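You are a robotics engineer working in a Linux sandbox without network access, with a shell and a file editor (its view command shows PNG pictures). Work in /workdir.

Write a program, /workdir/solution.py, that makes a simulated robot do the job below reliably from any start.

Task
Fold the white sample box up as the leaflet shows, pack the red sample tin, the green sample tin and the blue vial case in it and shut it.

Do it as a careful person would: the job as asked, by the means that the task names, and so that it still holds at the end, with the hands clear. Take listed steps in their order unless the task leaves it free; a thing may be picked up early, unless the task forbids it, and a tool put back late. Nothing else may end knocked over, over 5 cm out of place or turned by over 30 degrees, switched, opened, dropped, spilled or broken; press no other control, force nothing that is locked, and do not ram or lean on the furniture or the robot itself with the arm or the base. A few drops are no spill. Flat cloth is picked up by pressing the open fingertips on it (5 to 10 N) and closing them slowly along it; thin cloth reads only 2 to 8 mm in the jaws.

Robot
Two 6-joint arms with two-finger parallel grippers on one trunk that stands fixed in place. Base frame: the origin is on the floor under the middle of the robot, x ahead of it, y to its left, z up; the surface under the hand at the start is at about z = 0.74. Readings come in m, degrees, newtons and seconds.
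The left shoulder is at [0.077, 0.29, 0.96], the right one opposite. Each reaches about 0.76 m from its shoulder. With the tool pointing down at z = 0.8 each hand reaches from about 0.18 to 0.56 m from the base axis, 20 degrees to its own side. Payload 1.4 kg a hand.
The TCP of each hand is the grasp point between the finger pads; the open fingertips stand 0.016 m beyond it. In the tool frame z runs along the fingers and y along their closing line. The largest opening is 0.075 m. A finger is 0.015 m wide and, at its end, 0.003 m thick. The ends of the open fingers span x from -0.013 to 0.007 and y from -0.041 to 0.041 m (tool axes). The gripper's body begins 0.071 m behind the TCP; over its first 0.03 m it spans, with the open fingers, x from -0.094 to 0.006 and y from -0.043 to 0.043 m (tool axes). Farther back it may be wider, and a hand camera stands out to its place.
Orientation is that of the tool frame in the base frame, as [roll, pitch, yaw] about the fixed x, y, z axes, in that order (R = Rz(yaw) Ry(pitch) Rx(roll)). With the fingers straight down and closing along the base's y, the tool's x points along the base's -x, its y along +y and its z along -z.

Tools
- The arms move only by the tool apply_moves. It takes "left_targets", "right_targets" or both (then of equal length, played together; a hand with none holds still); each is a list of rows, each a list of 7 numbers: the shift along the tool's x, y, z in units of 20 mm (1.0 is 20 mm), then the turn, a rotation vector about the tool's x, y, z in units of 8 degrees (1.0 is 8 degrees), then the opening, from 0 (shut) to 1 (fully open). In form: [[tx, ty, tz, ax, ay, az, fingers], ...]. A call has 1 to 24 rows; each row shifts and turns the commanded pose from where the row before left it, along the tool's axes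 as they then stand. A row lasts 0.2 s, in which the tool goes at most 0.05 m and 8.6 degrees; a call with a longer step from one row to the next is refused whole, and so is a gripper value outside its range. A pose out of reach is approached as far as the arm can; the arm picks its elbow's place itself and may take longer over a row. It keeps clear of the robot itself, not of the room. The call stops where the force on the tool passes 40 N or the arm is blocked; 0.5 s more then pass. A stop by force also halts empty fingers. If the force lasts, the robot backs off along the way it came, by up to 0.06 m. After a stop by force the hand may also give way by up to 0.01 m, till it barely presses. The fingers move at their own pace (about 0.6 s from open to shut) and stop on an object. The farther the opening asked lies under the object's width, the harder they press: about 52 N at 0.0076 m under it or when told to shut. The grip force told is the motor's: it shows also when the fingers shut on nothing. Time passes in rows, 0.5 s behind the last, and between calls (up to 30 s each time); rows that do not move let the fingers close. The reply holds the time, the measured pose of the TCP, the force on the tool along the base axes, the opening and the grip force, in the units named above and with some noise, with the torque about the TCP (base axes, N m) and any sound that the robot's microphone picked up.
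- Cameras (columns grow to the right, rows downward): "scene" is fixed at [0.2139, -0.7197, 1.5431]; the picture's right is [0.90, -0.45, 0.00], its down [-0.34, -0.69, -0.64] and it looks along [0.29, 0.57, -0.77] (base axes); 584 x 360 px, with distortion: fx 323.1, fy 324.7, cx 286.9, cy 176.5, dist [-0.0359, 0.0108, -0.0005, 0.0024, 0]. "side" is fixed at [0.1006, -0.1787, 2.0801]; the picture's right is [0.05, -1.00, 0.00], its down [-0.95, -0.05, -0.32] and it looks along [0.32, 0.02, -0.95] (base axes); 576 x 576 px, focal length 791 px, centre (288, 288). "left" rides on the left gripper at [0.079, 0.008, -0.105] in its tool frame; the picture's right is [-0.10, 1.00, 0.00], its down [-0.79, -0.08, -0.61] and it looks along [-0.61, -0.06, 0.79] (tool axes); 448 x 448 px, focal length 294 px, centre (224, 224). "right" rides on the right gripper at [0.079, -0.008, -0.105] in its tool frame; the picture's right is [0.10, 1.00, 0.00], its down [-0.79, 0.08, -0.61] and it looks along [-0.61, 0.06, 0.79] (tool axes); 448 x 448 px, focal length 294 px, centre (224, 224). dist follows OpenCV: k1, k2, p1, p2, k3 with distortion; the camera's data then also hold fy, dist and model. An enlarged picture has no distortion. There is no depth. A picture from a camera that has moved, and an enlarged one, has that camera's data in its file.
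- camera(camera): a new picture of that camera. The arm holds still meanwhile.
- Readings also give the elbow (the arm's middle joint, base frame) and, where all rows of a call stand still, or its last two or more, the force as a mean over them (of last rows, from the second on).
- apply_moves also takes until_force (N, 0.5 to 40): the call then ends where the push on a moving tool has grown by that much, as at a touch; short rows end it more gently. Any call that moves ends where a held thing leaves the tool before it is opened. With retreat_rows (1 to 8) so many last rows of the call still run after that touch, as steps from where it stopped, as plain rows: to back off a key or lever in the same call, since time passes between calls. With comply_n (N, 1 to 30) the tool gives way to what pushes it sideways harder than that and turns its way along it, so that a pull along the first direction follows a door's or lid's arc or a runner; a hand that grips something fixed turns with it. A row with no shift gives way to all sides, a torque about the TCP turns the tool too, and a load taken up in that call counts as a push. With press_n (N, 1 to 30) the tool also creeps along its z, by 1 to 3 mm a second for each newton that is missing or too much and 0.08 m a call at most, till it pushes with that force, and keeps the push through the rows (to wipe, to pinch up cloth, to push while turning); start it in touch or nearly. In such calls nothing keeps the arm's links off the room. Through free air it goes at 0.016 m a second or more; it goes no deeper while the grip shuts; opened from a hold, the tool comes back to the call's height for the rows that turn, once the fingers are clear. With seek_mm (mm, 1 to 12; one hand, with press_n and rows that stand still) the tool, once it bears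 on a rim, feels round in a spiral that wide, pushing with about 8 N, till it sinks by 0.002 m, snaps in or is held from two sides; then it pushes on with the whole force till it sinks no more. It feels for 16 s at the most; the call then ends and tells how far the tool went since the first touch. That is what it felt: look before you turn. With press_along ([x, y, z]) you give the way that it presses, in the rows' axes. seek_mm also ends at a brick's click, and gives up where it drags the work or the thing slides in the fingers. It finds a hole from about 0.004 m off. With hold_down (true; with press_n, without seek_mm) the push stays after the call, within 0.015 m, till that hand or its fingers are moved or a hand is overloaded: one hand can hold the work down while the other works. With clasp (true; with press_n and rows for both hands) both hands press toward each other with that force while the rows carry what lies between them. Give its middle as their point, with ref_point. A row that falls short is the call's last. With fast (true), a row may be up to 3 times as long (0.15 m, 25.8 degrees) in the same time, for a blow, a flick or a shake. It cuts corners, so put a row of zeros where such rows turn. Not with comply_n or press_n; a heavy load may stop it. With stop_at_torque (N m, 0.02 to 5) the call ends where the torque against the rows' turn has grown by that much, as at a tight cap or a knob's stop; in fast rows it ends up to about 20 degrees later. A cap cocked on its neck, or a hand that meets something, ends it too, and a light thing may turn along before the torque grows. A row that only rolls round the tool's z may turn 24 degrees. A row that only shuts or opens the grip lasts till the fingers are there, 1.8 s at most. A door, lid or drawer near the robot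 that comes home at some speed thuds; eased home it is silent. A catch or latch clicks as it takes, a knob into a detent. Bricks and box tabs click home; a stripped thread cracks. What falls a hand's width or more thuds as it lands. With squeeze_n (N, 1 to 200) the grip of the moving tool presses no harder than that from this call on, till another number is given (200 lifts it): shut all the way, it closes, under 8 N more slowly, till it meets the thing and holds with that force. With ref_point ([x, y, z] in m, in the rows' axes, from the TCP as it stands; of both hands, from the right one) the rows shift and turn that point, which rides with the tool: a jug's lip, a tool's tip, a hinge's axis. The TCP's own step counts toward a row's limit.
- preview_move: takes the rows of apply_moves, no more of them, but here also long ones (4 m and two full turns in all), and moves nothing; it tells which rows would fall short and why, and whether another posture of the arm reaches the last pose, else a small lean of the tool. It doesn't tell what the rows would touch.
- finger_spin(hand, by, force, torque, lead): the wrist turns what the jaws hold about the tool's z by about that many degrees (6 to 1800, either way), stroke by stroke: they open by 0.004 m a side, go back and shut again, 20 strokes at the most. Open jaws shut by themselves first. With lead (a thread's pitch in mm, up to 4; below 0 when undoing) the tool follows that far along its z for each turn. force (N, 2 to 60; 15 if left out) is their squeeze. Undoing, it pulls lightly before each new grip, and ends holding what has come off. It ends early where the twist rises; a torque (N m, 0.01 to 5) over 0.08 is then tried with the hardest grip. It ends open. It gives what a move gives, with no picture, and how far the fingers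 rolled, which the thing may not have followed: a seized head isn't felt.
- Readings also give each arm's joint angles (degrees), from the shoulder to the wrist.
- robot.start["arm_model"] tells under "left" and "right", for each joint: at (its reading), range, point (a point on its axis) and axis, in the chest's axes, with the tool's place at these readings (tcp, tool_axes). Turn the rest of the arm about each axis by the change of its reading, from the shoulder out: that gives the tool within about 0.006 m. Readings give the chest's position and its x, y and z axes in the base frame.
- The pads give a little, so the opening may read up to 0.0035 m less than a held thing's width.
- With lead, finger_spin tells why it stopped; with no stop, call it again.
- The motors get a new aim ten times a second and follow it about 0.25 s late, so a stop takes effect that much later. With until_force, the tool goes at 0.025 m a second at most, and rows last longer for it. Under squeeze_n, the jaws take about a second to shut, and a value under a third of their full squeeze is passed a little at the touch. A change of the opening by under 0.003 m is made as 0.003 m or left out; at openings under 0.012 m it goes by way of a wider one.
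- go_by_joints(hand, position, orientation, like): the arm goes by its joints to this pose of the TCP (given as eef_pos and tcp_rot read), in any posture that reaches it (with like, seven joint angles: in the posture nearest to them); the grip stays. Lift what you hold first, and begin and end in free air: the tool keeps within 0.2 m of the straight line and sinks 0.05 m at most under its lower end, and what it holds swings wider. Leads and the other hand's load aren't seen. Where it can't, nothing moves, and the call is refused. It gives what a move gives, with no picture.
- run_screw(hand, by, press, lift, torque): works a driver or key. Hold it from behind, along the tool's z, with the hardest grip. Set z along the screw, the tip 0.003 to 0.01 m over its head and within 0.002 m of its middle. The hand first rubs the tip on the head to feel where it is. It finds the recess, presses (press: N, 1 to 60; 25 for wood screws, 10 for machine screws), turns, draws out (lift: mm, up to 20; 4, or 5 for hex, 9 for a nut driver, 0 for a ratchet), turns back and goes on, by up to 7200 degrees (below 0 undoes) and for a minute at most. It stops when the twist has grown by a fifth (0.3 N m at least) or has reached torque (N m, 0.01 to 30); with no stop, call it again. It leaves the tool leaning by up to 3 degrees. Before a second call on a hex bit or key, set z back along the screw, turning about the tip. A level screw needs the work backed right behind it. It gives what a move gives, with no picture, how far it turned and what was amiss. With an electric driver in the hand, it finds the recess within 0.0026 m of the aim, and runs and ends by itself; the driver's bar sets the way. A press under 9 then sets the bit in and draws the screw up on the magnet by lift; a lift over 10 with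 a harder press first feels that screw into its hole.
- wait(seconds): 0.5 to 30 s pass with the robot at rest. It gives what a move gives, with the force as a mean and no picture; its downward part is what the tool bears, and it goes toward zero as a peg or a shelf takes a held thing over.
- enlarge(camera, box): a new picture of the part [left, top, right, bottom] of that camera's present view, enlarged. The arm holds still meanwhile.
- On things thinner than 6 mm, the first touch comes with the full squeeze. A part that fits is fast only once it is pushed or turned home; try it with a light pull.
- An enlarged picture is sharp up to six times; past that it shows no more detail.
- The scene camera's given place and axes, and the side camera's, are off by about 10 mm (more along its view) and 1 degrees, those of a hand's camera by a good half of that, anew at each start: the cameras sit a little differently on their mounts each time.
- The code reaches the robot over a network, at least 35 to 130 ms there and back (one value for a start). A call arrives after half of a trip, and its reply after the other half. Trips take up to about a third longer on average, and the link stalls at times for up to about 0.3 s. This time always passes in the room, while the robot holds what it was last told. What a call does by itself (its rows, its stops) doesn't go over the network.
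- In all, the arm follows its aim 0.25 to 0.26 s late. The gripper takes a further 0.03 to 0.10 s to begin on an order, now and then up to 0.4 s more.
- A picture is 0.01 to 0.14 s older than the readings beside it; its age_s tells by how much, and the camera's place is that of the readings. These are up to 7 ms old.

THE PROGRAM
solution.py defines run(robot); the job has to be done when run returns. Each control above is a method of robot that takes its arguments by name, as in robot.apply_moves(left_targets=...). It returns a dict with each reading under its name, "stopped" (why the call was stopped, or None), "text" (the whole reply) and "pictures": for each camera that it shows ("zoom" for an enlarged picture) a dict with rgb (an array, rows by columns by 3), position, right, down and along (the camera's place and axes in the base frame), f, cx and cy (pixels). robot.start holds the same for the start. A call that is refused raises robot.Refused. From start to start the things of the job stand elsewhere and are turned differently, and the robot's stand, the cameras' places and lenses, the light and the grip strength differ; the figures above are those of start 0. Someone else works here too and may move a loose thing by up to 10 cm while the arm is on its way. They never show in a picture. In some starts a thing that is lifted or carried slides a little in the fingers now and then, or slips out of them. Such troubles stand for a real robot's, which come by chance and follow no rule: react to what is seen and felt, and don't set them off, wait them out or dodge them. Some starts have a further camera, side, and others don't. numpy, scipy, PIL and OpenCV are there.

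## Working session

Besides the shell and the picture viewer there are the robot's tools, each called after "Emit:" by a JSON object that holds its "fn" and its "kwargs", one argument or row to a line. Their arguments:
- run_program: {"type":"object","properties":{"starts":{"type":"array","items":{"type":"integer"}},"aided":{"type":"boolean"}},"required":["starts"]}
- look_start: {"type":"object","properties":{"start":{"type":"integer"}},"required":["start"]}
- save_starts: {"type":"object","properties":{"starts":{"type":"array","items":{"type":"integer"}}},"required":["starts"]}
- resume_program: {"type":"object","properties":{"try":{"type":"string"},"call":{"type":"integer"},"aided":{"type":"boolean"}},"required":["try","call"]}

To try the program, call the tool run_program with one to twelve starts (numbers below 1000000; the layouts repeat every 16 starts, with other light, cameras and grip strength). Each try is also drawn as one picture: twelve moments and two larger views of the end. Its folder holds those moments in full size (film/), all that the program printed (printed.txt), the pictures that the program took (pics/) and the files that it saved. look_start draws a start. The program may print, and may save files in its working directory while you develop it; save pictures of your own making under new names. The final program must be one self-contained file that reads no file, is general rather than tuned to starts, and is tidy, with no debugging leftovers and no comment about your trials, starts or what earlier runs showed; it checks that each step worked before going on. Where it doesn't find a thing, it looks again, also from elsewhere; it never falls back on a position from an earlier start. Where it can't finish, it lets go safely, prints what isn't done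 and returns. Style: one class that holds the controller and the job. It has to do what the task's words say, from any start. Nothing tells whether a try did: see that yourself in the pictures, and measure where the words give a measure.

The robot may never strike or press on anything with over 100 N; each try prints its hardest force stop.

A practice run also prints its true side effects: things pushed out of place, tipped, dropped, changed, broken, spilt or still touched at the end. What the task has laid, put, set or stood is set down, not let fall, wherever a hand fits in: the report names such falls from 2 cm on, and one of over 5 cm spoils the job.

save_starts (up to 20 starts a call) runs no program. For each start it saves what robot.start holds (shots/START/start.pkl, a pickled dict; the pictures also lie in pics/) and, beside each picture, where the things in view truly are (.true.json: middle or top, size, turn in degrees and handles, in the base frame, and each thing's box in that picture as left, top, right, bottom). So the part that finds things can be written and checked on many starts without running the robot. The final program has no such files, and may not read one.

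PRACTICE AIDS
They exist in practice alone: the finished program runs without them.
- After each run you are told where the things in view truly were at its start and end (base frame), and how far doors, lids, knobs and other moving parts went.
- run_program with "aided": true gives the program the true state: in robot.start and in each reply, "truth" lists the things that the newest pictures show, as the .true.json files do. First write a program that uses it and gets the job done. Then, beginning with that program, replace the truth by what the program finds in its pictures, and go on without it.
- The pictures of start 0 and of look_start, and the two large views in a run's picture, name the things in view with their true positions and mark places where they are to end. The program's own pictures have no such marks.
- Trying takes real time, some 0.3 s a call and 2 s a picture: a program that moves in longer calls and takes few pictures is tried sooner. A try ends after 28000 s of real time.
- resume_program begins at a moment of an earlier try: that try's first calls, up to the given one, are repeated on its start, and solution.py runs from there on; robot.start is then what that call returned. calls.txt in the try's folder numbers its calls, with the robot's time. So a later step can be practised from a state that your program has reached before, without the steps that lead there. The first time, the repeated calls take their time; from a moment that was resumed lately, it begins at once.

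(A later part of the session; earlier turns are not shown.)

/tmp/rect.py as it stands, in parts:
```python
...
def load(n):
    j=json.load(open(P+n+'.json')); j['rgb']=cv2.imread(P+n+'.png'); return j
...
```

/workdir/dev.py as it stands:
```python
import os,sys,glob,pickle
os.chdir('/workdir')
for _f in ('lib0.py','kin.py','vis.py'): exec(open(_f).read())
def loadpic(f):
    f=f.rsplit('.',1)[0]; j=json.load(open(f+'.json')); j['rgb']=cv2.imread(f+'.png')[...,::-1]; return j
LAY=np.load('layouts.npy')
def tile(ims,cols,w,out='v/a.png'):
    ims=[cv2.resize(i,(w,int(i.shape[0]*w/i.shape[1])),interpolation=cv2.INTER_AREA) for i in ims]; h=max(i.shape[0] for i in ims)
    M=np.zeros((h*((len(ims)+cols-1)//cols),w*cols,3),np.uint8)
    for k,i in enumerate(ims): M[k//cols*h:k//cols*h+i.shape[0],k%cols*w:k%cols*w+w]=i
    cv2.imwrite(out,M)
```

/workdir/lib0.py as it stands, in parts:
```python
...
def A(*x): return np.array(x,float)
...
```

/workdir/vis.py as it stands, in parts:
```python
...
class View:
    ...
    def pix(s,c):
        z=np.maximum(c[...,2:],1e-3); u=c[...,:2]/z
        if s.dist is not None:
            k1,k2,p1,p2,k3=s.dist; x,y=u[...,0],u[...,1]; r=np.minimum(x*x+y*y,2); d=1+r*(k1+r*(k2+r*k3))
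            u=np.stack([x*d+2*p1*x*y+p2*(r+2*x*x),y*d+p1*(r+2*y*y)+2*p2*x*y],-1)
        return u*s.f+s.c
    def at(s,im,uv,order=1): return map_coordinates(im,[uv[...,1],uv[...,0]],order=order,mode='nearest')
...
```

View /workdir/v/a.png

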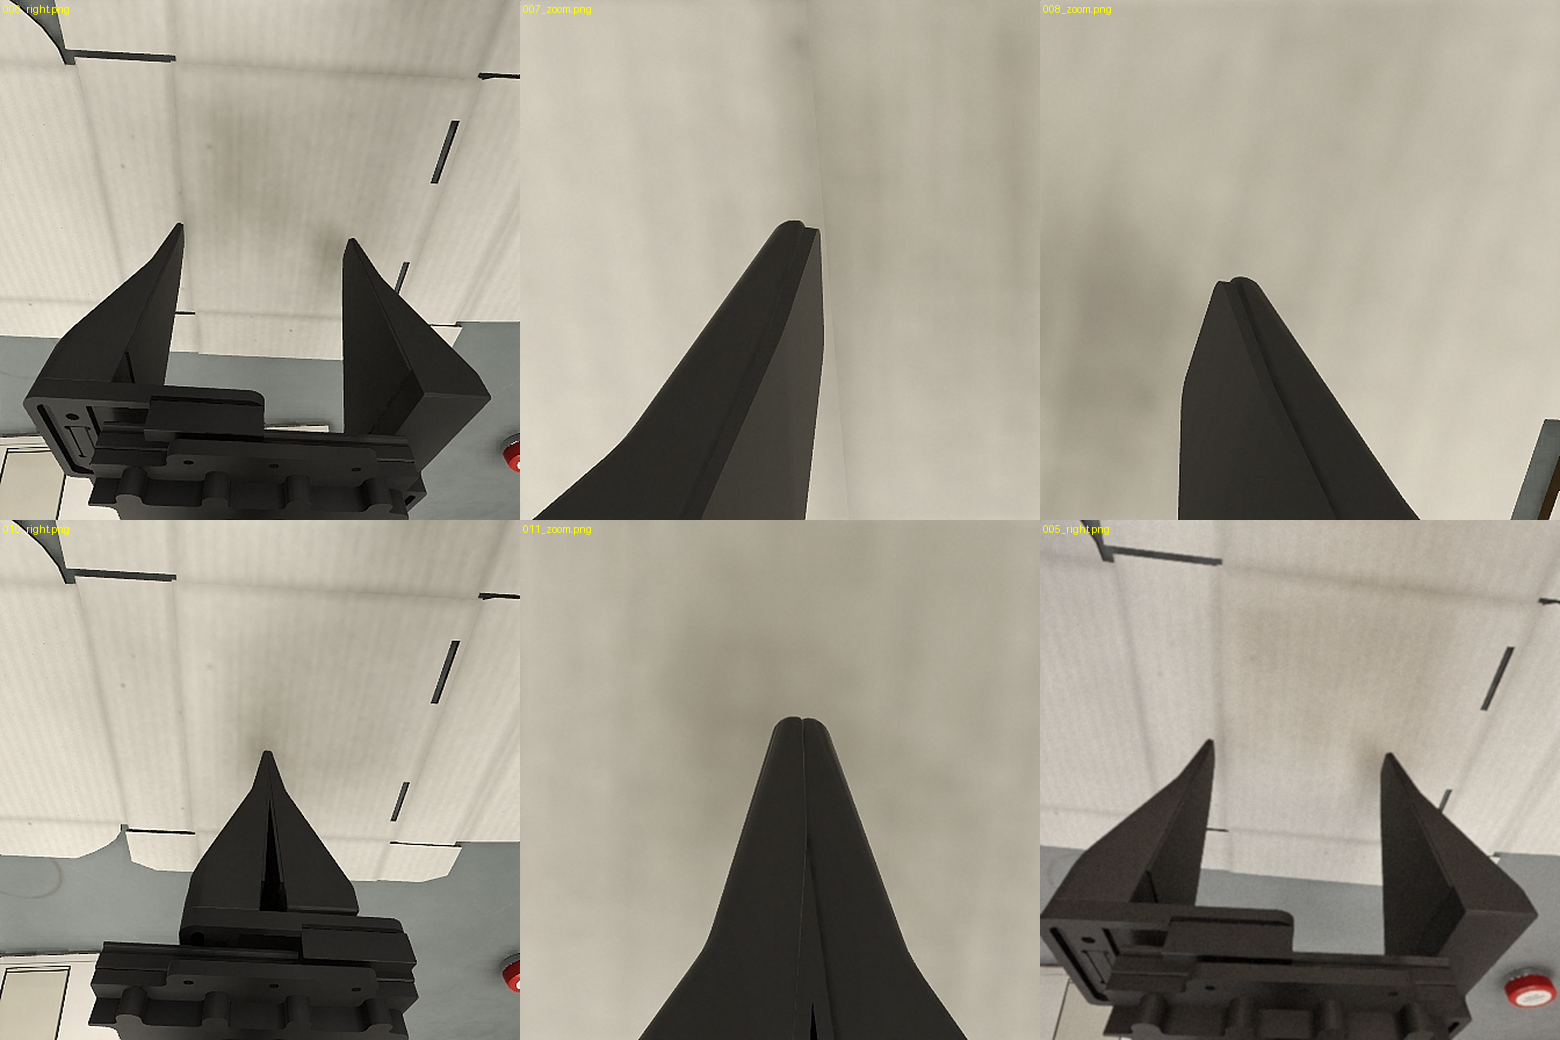

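```bash
cd /workdir; cat > /tmp/t4.py <<'E'
exec(open('/workdir/dev.py').read())
def tips(v,mp,mR,ref):
    "pixel of each open fingertip"
    out=[]; k=4
    pred=v.pix((ref-mp)@mR); ax=pred[1]-pred[0]; ax/=np.linalg.norm(ax); ax*=np.sign(ax[0]); up=A(ax[1],-ax[0])
    for u in pred:
        a=np.arange(-45,45,1/k); G=u+a[None,:,None]*ax-a[:,None,None]*up; I=v.at(v.rgb.astype(np.float32).mean(2),G,3)
        lo=np.percentile(I[-20*k:],8); hi=np.median(I[:50*k]); m=(I<(lo+hi)/2).astype(np.uint8)
        n,lab,st,_=cv2.connectedComponentsWithStats(m); c=[i for i in range(1,n) if st[i,1]+st[i,3]==len(a)]
        if not c or hi<2.2*lo: return None
        i=max(c,key=lambda i:st[i,4]); top=st[i,1]
        if top==0: return None
        cols=np.nonzero(lab[top:top+k]==i)[1]; out.append(u+np.interp(cols.mean(),np.arange(len(a)),a)*ax-a[top]*up)
    return np.array(out)
res={'left':[],'right':[]}
for d in sorted(glob.glob('shots/*')):
    st=pickle.load(open(d+'/start.pkl','rb'))
    for h in res:
        v=View(st['pictures'][h]); Rt=Rot.from_euler('xyz',st[h+'_tcp_rot'],degrees=True).as_matrix(); mp,mR=Rt.T@(v.p-np.array(st[h+'_eef_pos'])),Rt.T@v.R
        ref=A([.004,-.0395,.015],[.004,.0395,.015]); t=tips(v,mp,mR,ref)
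        if t is None: continue
        r=np.c_[(t-v.c)/v.f,[1,1]]@mR.T  # rays in tool frame
        # camera position so that both refs lie on the rays
        r/=np.linalg.norm(r,axis=1)[:,None]; Q=[np.eye(3)-np.outer(a,a) for a in r]; c=np.linalg.solve(sum(Q),sum(q@p for q,p in zip(Q,ref)))
        e=np.linalg.norm(Q[0]@(c-ref[0]))
        res[h].append((c-mp)*1000); print(d,h,np.round(mp*1000,1),round(v.f[0],1),np.round((c-mp)*1000,1),round(e*1000,2))
for h in res: print(h,len(res[h]),np.median(res[h],0),np.std(res[h],0))
for s in (1,15,7):
  D=pickle.load(open('cal.pkl','rb'))
  for h in res:
    st=pickle.load(open(f'shots/{s}/start.pkl','rb')); v=View(st['pictures'][h]); Rt=Rot.from_euler('xyz',st[h+'_tcp_rot'],degrees=True).as_matrix(); mp,mR=Rt.T@(v.p-np.array(st[h+'_eef_pos'])),Rt.T@v.R
    l=[l for l in D[s,h]['log'] if l['kind']=='open'][0]; v=View(loadpic(l['fn'])); t=tips(v,mp,mR,ref)
    if t is None: print('none'); continue
    r=np.c_[(t-v.c)/v.f,[1,1]]@mR.T;r/=np.linalg.norm(r,axis=1)[:,None]; Q=[np.eye(3)-np.outer(a,a) for a in r]; c=np.linalg.solve(sum(Q),sum(q@p for q,p in zip(Q,ref)))
    print(s,h,np.round((c-mp)*1000,1),l['w'])
E
python3 /tmp/t4.py; python3 /tmp/t3.py | grep -E "^\(|all|touch"
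```

```text
shots/0 left [  78.1    7.3 -104.8] 294.1 [-3.7  1.2  0.2] 0.06
shots/0 right [  79.4   -7.8 -104.6] 294.1 [ 0.6 -5.3 -3.8] 0.1
shots/1 left [  78.8    6.6 -104.9] 294.1 [ 4.  -1.9 -8.3] 0.24
shots/1 right [  78.3   -7.2 -103.2] 294.1 [  9.   -4.4 -12. ] 0.08
shots/10 left [  80.     7.7 -104.8] 294.1 [-9.5 -7.3  5.2] 0.13
shots/10 right [  79.    -7.8 -104.5] 294.1 [ 1.4 -4.1  2.3] 0.14
shots/1000 left [  79.9    6.9 -104.7] 294.1 [-1.1 -3.8  1.8] 0.06
shots/1000 right [  78.8   -7.2 -104.8] 294.1 [-1.3 -2.  -9.7] 0.1
shots/101 right [  78.8   -8.1 -104.6] 294.1 [-6.7 -2.6  2.3] 0.15
shots/11 left [  79.     8.5 -104.8] 294.1 [ 3.4 -2.5  2.8] 0.28
shots/11 right [  79.4   -8.1 -104.7] 294.1 [-6.2  1.  -1. ] 0.02
shots/118 left [  79.7    8.4 -104.8] 294.1 [-5.8  4.1  4.7] 0.13
shots/118 right [  78.8   -7.9 -104.8] 294.1 [-0.4  4.9 10.2] 0.15
shots/12 left [  79.     6.4 -104.5] 294.1 [-3.7 -2.7  6. ] 0.06
shots/12 right [  79.7   -7.2 -104.8] 294.1 [-10.2   2.3   3.3] 0.06
shots/123455 left [  80.     7.1 -104.7] 294.1 [ 2.9  1.1 -5.5] 0.01
shots/123455 right [  78.8   -7.6 -105. ] 294.1 [ 4.7  0.  -4.1] 0.28
shots/13 right [  78.9   -7.3 -104.6] 294.1 [-6.6  2.2 -3.7] 0.17
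shots/135 left [  79.1    6.6 -104.6] 294.1 [-5.9 -1.1 -3.1] 0.18
shots/135 right [  79.1   -7.5 -104.8] 294.1 [ 4.5 -3.4 -6.6] 0.32
shots/14 left [  78.5    7.5 -104.6] 294.1 [ 3.2  1.  -6.8] 0.11
shots/14 right [  79.5   -7.9 -104.7] 294.1 [1.1 0.3 1.8] 0.03
shots/15 left [  79.1    6.9 -104.8] 294.1 [-1.6 -4.2  3. ] 0.35
shots/15 right [  79.2   -7.5 -104.6] 294.1 [ 3.4 -0.8 -7.3] 0.39
shots/16 left [  78.6    6.8 -104.6] 294.1 [-0.5  4.6 -8.3] 0.14
shots/16 right [  79.4   -7.8 -104.6] 294.1 [-5.1  3.6 -1. ] 0.43
shots/2 right [  78.9   -8.1 -104.7] 294.1 [-2.5 -3.3 -1.7] 0.07
shots/2001 right [  79.5   -7.9 -104.6] 294.1 [-5.9  1.4  2.7] 0.34
shots/3 left [  78.9    8.5 -104.6] 294.1 [ 1.4 -3.2 -2.2] 0.12
shots/3 right [  79.4   -8.  -104.9] 294.1 [ 5.4  3.2 -3.5] 0.02
shots/30002 left [  79.7    8.6 -104.5] 294.1 [-2.8 -1.4 -1. ] 0.01
shots/30002 right [  79.    -7.9 -104.7] 294.1 [ 0.5 -1.5 -2.8] 0.35
shots/33 left [  79.6    8.6 -104.5] 294.1 [ 4.2 -1.6 -7. ] 0.07
shots/33 right [  79.1   -7.9 -104.8] 294.1 [-13.1  -2.1   3.7] 0.16
shots/4 left [  79.     8.5 -104.6] 294.1 [-0.6  2.3 -1. ] 0.76
shots/4 right [  79.3   -8.  -104.9] 294.1 [-5.8  3.1  6.2] 0.2
shots/400003 left [  79.7    8.4 -104.7] 294.1 [-1.8  2.6 -0.5] 0.03
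shots/400003 right [  79.    -8.  -104.7] 294.1 [-2.2  1.5  2.9] 0.4
shots/5 right [  79.6   -8.1 -104.7] 294.1 [  5.2  -0.2 -12.6] 0.09
shots/50 left [  80.4    7.1 -104.4] 294.1 [-6.9 -6.6 22.5] 7.02
shots/50 right [  79.    -7.4 -104.6] 294.1 [ -0.8   2.6 -12. ] 0.08
shots/500012 right [  79.5   -8.2 -104.5] 294.1 [-5.2  0.1  2.4] 0.28
shots/6 left [  77.9    7.7 -104.5] 294.1 [-24.3  -7.1  25.8] 3.17
shots/6 right [  79.6   -7.6 -104.6] 294.1 [ 1.4 -6.3 -5.3] 0.22
shots/67 left [  79.     8.4 -104.8] 294.1 [ 7.9  1.5 -5.1] 0.25
shots/67 right [  79.4   -8.1 -104.6] 294.1 [-3.3 -0.3 -4.9] 0.09
shots/7 left [  79.3    8.8 -104.6] 294.1 [ 4.6 -3.4 -3.8] 0.03
shots/7 right [  79.    -8.  -104.9] 294.1 [-6.1  0.7  3.6] 0.28
shots/77773 right [  79.2   -8.1 -104.9] 294.1 [  5.   -4.4 -11.9] 0.1
shots/8 left [  78.7    7.3 -104.6] 294.1 [-12.1  -1.8  10. ] 0.06
shots/8 right [  79.4   -7.2 -104.7] 294.1 [  8.3 -18.2 -26.3] 3.1
shots/84 right [  79.    -8.1 -104.6] 294.1 [0.2 2.9 1.2] 0.16
shots/9 right [  78.9   -7.6 -104.9] 294.1 [ 3.2 -7.7  1.1] 0.07
shots/999998 left [  80.1    7.5 -104.5] 294.1 [4.2 1.1 3. ] 0.03
shots/999998 right [  79.    -7.5 -104.6] 294.1 [ 3.8  0.6 -9.8] 0.99
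left 23 [-1.0844 -1.6154 -0.4643] [6.8178 3.2776 8.4852]
right 32 [-0.118  -0.0613 -2.2364] [5.2529 4.3321 7.1079]
1 left [ 4.  -1.8 -8.4] 0.0751
1 right [  8.8  -4.3 -11.9] 0.0751
15 left [-1.6 -4.2  3. ] 0.0749
15 right [ 3.5 -0.8 -7.4] 0.0749
7 left [ 4.6 -3.4 -3.8] 0.0749
7 right [-6.3  0.7  3.6] 0.0749
(1, 'right') 19 grav [ 0.      9.5741  4.6537  0.2617  0.1303 -0.0023]
   all rms [1.33 2.45 1.05 0.37 0.31 0.23] off [-1.6  4.  -5.   5.4  0.1  0.9] mount [11.2 -2.6 -9.4 -0.1 -0.2  0.1]
     touch z 1.0 [ 0.07 -0.03 -1.  ] [0.5, -0.5, 5.7]
     touch z 2.6 [-0.37  0.08 -0.93] [-3.2, -2.7, 13.6]
     touch z 1.4 [ 0.1   0.5  -0.86] [-0.2, -1.8, 5.3]
(1, 'left') 18 grav [ 0.     11.6675  5.0281  0.3528 -0.009   0.0011]
   all rms [1.19 2.61 1.65 0.61 0.33 0.22] off [ 0.1  3.5 -6.2  3.6  4.3 -2.3] mount [ 3.  -2.8 -5.5  0.3  0.7  0.1]
     touch z 3.4 [-0.02  0.09 -1.  ] [2.2, -0.7, 6.9]
     touch z 4.6 [-0.36  0.08 -0.93] [-3.0, 3.2, 12.4]
     touch z 3.1 [ 0.02 -0.44 -0.9 ] [-2.6, 5.2, 11.5]
(15, 'right') 19 grav [ 0.      9.1887  4.5323  0.2384  0.1278 -0.004 ]
   all rms [0.88 2.17 1.23 0.36 0.42 0.31] off [-1.2  2.5 -2.5  2.7  0.9 -1.6] mount [ 4.5  0.8 -6.8 -0.4  0.8 -0.1]
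     touch z 0.7 [ 0.04 -0.04 -1.  ] [0.6, -1.1, 6.4]
     touch z 3.3 [-0.37  0.02 -0.93] [-3.5, -3.4, 17.8]
     touch z -0.1 [ 0.06  0.5  -0.87] [0.2, -2.9, 9.0]
(15, 'left') 20 grav [ 0.     10.5202  4.811   0.3688  0.0196 -0.0008]
   all rms [0.68 0.74 1.24 0.25 0.11 0.17] off [-0.  -0.6  1.3 -0.9  0.9 -0.5] mount [-0.8 -6.2  2.2 -0.2  0.7  0.1]
     touch z -0.4 [-0.01  0.01 -1.  ] [1.0, -0.4, 6.6]
     touch z 2.3 [-0.41  0.02 -0.91] [-1.0, 1.8, 13.0]
     touch z -0.2 [ 0.02 -0.5  -0.86] [-1.4, 4.0, 8.4]
(7, 'right') 20 grav [ 0.     10.8851  4.8998  0.3288  0.1101 -0.002 ]
   all rms [1.21 1.37 1.32 0.31 0.35 0.22] off [-0.4  3.4 -2.7  3.   1.2 -2.6] mount [-6.1  2.2  2.1 -0.2  0.3 -0.1]
     touch z -2.1 [ 0.03 -0.03 -1.  ] [-1.3, -0.7, 4.9]
     touch z 0.4 [-0.38  0.01 -0.93] [-3.0, -1.8, 9.7]
     touch z -1.5 [ 0.02  0.49 -0.87] [-0.7, -2.1, 6.6]
```

```bash
cd /workdir; python3 /tmp/t3.py | grep -vE "touch"; python3 - <<'E'
exec(open('/workdir/dev.py').read())
for d in sorted(glob.glob('shots/*'))[:8]:
    st=pickle.load(open(d+'/start.pkl','rb')); print(st['chest position'],np.round(st['chest axes'][0],4),st['arm_model']['left']['tcp'],st['arm_model']['left']['at'])
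print(json.dumps(st['arm_model']['right']))
t=json.load(open('shots/1/pics/000_side.true.json')); print(json.dumps(t)[:1500])
for f in ('runs/010_start1/pics/006_right',): print(open(f+'.json').read())
E
```

```text
(1, 'right') 19 grav [ 0.      9.5741  4.6537  0.2617  0.1303 -0.0023]
   off rms [2.03 3.87 2.19 0.31 0.36 0.27] off [-1.5  2.9 -4.   5.3  0.   1.1] mount [ 11.5  -2.3 -11.   -0.5  -0.2   0.1]
   flex rms [1.32 3.72 1.34 0.45 0.32 0.26] off [-1.4  4.6 -4.3  5.7  0.   1.1] mount [11.7 -2.9 -9.5 -0.3 -0.1  0.1]
   all rms [1.33 2.45 1.05 0.37 0.31 0.23] off [-1.6  4.  -5.   5.4  0.1  0.9] mount [11.2 -2.6 -9.4 -0.1 -0.2  0.1]
     flex [ 0.   -0.14  0.22  0.62  0.04 -0.09] dir [-0.28 -0.14 -0.   -0.21 -0.2  -0.12] gsign [ 0.    0.07 -0.07 -0.   -0.44 -0.94]
(1, 'left') 18 grav [ 0.     11.6675  5.0281  0.3528 -0.009   0.0011]
   off rms [1.43 3.16 2.31 0.46 0.3  0.3 ] off [ 0.1  3.4 -4.   4.4  4.8 -2.2] mount [ 3.4 -3.  -8.8  0.6  0.5  0.1]
   flex rms [1.06 2.87 1.87 0.54 0.31 0.25] off [ 0.1  4.7 -5.6  4.2  4.4 -2.3] mount [ 4.  -3.3 -5.9  0.2  0.4  0.1]
   all rms [1.19 2.61 1.65 0.61 0.33 0.22] off [ 0.1  3.5 -6.2  3.6  4.3 -2.3] mount [ 3.  -2.8 -5.5  0.3  0.7  0.1]
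     flex [-0.   -0.07  0.52  1.41 -0.19 -0.09] dir [-0.11 -0.11  0.03 -0.03 -0.1   0.01] gsign [-0.    0.06 -0.08  0.42  0.09 -1.2 ]
(15, 'right') 19 grav [ 0.      9.1887  4.5323  0.2384  0.1278 -0.004 ]
   off rms [1.63 3.28 1.41 0.36 0.64 0.25] off [-1.4  1.8 -1.7  2.2 -0.1 -1.8] mount [ 3.8  2.5 -8.7  0.1  1.  -0.1]
   flex rms [1.04 2.7  1.29 0.42 0.47 0.25] off [-1.3  1.3 -1.5  3.1  0.5 -1.7] mount [ 4.1  0.9 -3.5 -0.2  0.8 -0.1]
   all rms [0.88 2.17 1.23 0.36 0.42 0.31] off [-1.2  2.5 -2.5  2.7  0.9 -1.6] mount [ 4.5  0.8 -6.8 -0.4  0.8 -0.1]
     flex [ 0.   -0.08  0.05  0.96  0.76  0.03] dir [-0.21 -0.11  0.01 -0.15 -0.02 -0.13] gsign [ 0.    0.05 -0.05  0.15 -0.93  0.16]
(15, 'left') 20 grav [ 0.     10.5202  4.811   0.3688  0.0196 -0.0008]
   off rms [0.85 1.22 1.35 0.26 0.14 0.24] off [-0.1  0.7 -0.  -0.3  0.9 -0.4] mount [-0.  -6.1  0.3 -0.1  0.7  0.1]
   flex rms [0.92 1.19 1.23 0.26 0.12 0.24] off [-0.1 -0.2  0.9 -0.3  0.9 -0.5] mount [-0.  -6.4  1.8 -0.2  0.7  0.1]
   all rms [0.68 0.74 1.24 0.25 0.11 0.17] off [-0.  -0.6  1.3 -0.9  0.9 -0.5] mount [-0.8 -6.2  2.2 -0.2  0.7  0.1]
     flex [-0.    0.08 -0.17  0.06 -0.29  0.03] dir [-0.13 -0.06 -0.14 -0.1  -0.18  0.02] gsign [-0.   -0.02  0.03  0.48  0.04  0.17]
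(7, 'right') 20 grav [ 0.     10.8851  4.8998  0.3288  0.1101 -0.002 ]
   off rms [1.59 1.94 1.66 0.35 0.3  0.2 ] off [-0.2  2.2 -2.5  2.4  1.3 -2.4] mount [-5.2  1.4  1.5 -0.8  0.3 -0.1]
   flex rms [1.34 1.82 1.24 0.34 0.37 0.22] off [-0.2  3.4 -3.3  2.9  1.5 -2.4] mount [-5.2  2.   1.8 -0.5  0.3 -0.1]
   all rms [1.21 1.37 1.32 0.31 0.35 0.22] off [-0.4  3.4 -2.7  3.   1.2 -2.6] mount [-6.1  2.2  2.1 -0.2  0.3 -0.1]
     flex [-0.   -0.08 -0.12  0.82 -1.55 -0.02] dir [-0.13 -0.16 -0.15 -0.1  -0.2  -0.13] gsign [-0.    0.06 -0.06 -0.02 -0.33 -0.12]
[-0.0, 0.0, 0.9601] [ 1.     -0.0004  0.    ] [0.3035, 0.138, 0.0141] [29.15, 12.74, 0.0, 91.79, 75.54, 89.44, 28.89]
[-0.0001, 0.0, 0.9601] [ 1.     -0.0004  0.    ] [0.3357, 0.2089, 0.0212] [16.17, 13.14, 0.0, 89.6, 77.19, 90.39, 15.61]
[-0.0001, 0.0001, 0.9602] [ 1.     -0.0004  0.    ] [0.2585, 0.0918, 0.0556] [40.8, 10.81, 0.0, 84.58, 84.42, 90.16, 40.25]
[-0.0001, -0.0, 0.9599] [ 1.     -0.0004  0.    ] [0.3531, 0.2484, -0.0091] [8.49, 15.31, 0.0, 93.78, 70.86, 89.47, 8.13]
[-0.0001, 0.0001, 0.9601] [ 1.     -0.0004  0.    ] [0.2894, 0.4158, 0.0144] [-22.68, 6.25, 0.0, 99.47, 75.17, 90.64, -22.01]
[0.0002, 0.0, 0.96] [ 1.     -0.0004  0.    ] [0.3571, 0.2156, -0.0088] [13.59, 17.57, 0.0, 90.8, 71.56, 89.3, 13.38]
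[0.0001, 0.0001, 0.96] [ 1.     -0.0004  0.    ] [0.341, 0.195, -0.0092] [17.63, 15.62, 0.0, 93.46, 71.05, 89.3, 17.11]
[0.0001, 0.0001, 0.9599] [ 1.     -0.0004  0.    ] [0.3493, 0.1849, -0.0096] [19.28, 17.88, 0.0, 90.53, 71.51, 90.34, 18.74]
{"at": [45.22, 18.81, 0.0, 89.25, 71.97, 90.73, 44.32], "range": [[-148.0, 173.0], [-88.0, 118.0], [0.0, 0.0], [2.0, 175.0], [-88.0, 88.0], [2.0, 178.0], [-118.0, 118.0]], "point": [[0.06, -0.3, -0.0409], [0.0741, -0.2858, 0.0], [0.0741, -0.2858, 0.0], [0.134, -0.2254, 0.2499], [0.3112, -0.0468, 0.231], [0.339, -0.0188, 0.157], [0.3115, -0.0472, 0.1217]], "axis": [[0.0, 0.0, 1.0], [-0.7099, 0.7043, 0.0], [0.0, 0.0, 0.0], [-0.7099, 0.7043, 0.0], [-0.7099, 0.7043, 0.0], [-0.7043, -0.7099, 0.0004], [0.0088, -0.0093, -0.9999]], "slides": [false, false, false, false, false, false, false], "tcp": [0.2687, -0.0491, -0.0097], "tool_axes": [[-0.9998, -0.0158, -0.0086], [-0.0157, 0.9998, -0.0095], [0.0088, -0.0093, -0.9999]]}
{"time_s": 0.0, "things": [{"name": "white sample box", "centre": [0.413, -0.06, 0.741], "size": [0.173, 0.163, 0.003], "yaw": -168.0, "tilt": 0, "foot_top_z": [0.74, 0.743], "box": [201, 249, 311, 359]}, {"name": "red sample tin", "centre": [0.609, 0.261, 0.75], "size": [0.049, 0.049, 0.021], "yaw": -163.0, "tilt": 0, "foot_top_z": [0.74, 0.761], "box": [427, 358, 455, 385]}, {"name": "white sample box inside", "top": [0.413, -0.062, 0.743], "size": [0.146, 0.126], "yaw": -168.0}, {"name": "green sample tin", "centre": [0.442, 0.226, 0.75], "size": [0.049, 0.049, 0.021], "yaw": -116.0, "tilt": 0, "foot_top_z": [0.74, 0.761], "box": [388, 278, 415, 304]}, {"name": "blue vial case", "centre": [0.313, 0.186, 0.75], "size": [0.075, 0.042, 0.021], "yaw": -86.0, "tilt": 0, "foot_top_z": [0.74, 0.761], "box": [346, 220, 387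, 249]}, {"name": "white sample box right side", "centre": [0.304, -0.084, 0.741], "moves": "turns", "axis": [-0.22, 0.98, 0.0], "pivot": [0.328, -0.079, 0.741], "now": 0.0, "shut_open": [90.0, 0.0], "box": [195, 230, 275, 278]}, {"name": "white sample box right back ear", "centre": [0.327, -0.187, 0.741], "handles": [[0.336, -0.207, 0.741]], "moves": "turns", "axis": [-0.98, -0.22, 0.0], "pivot": [0.32, -0.16, 0.741], "now": 0.0, "shut_open": [90.0, 0.0], "box": [170, 259, 202, 287]}, {"name": "white sample box back wall", "centre": [0.435, -0.164, 0.741], "moves": "turns", "axis": [-0.98, -0.22, 0.0], "pivot": [0.43, -0.14, 0.741], "now": -0.0, "shut_open": [90
{"position": [0.323, -0.1066, 0.928], "right": [-0.3026, 0.9531, -0.003], "down": [0.7558, 0.2419, 0.6084], "along": [0.5807, 0.1818, -0.7936], "f": 294.1, "cx": 224.0, "cy": 224.0, "age_s": 0.024}
```

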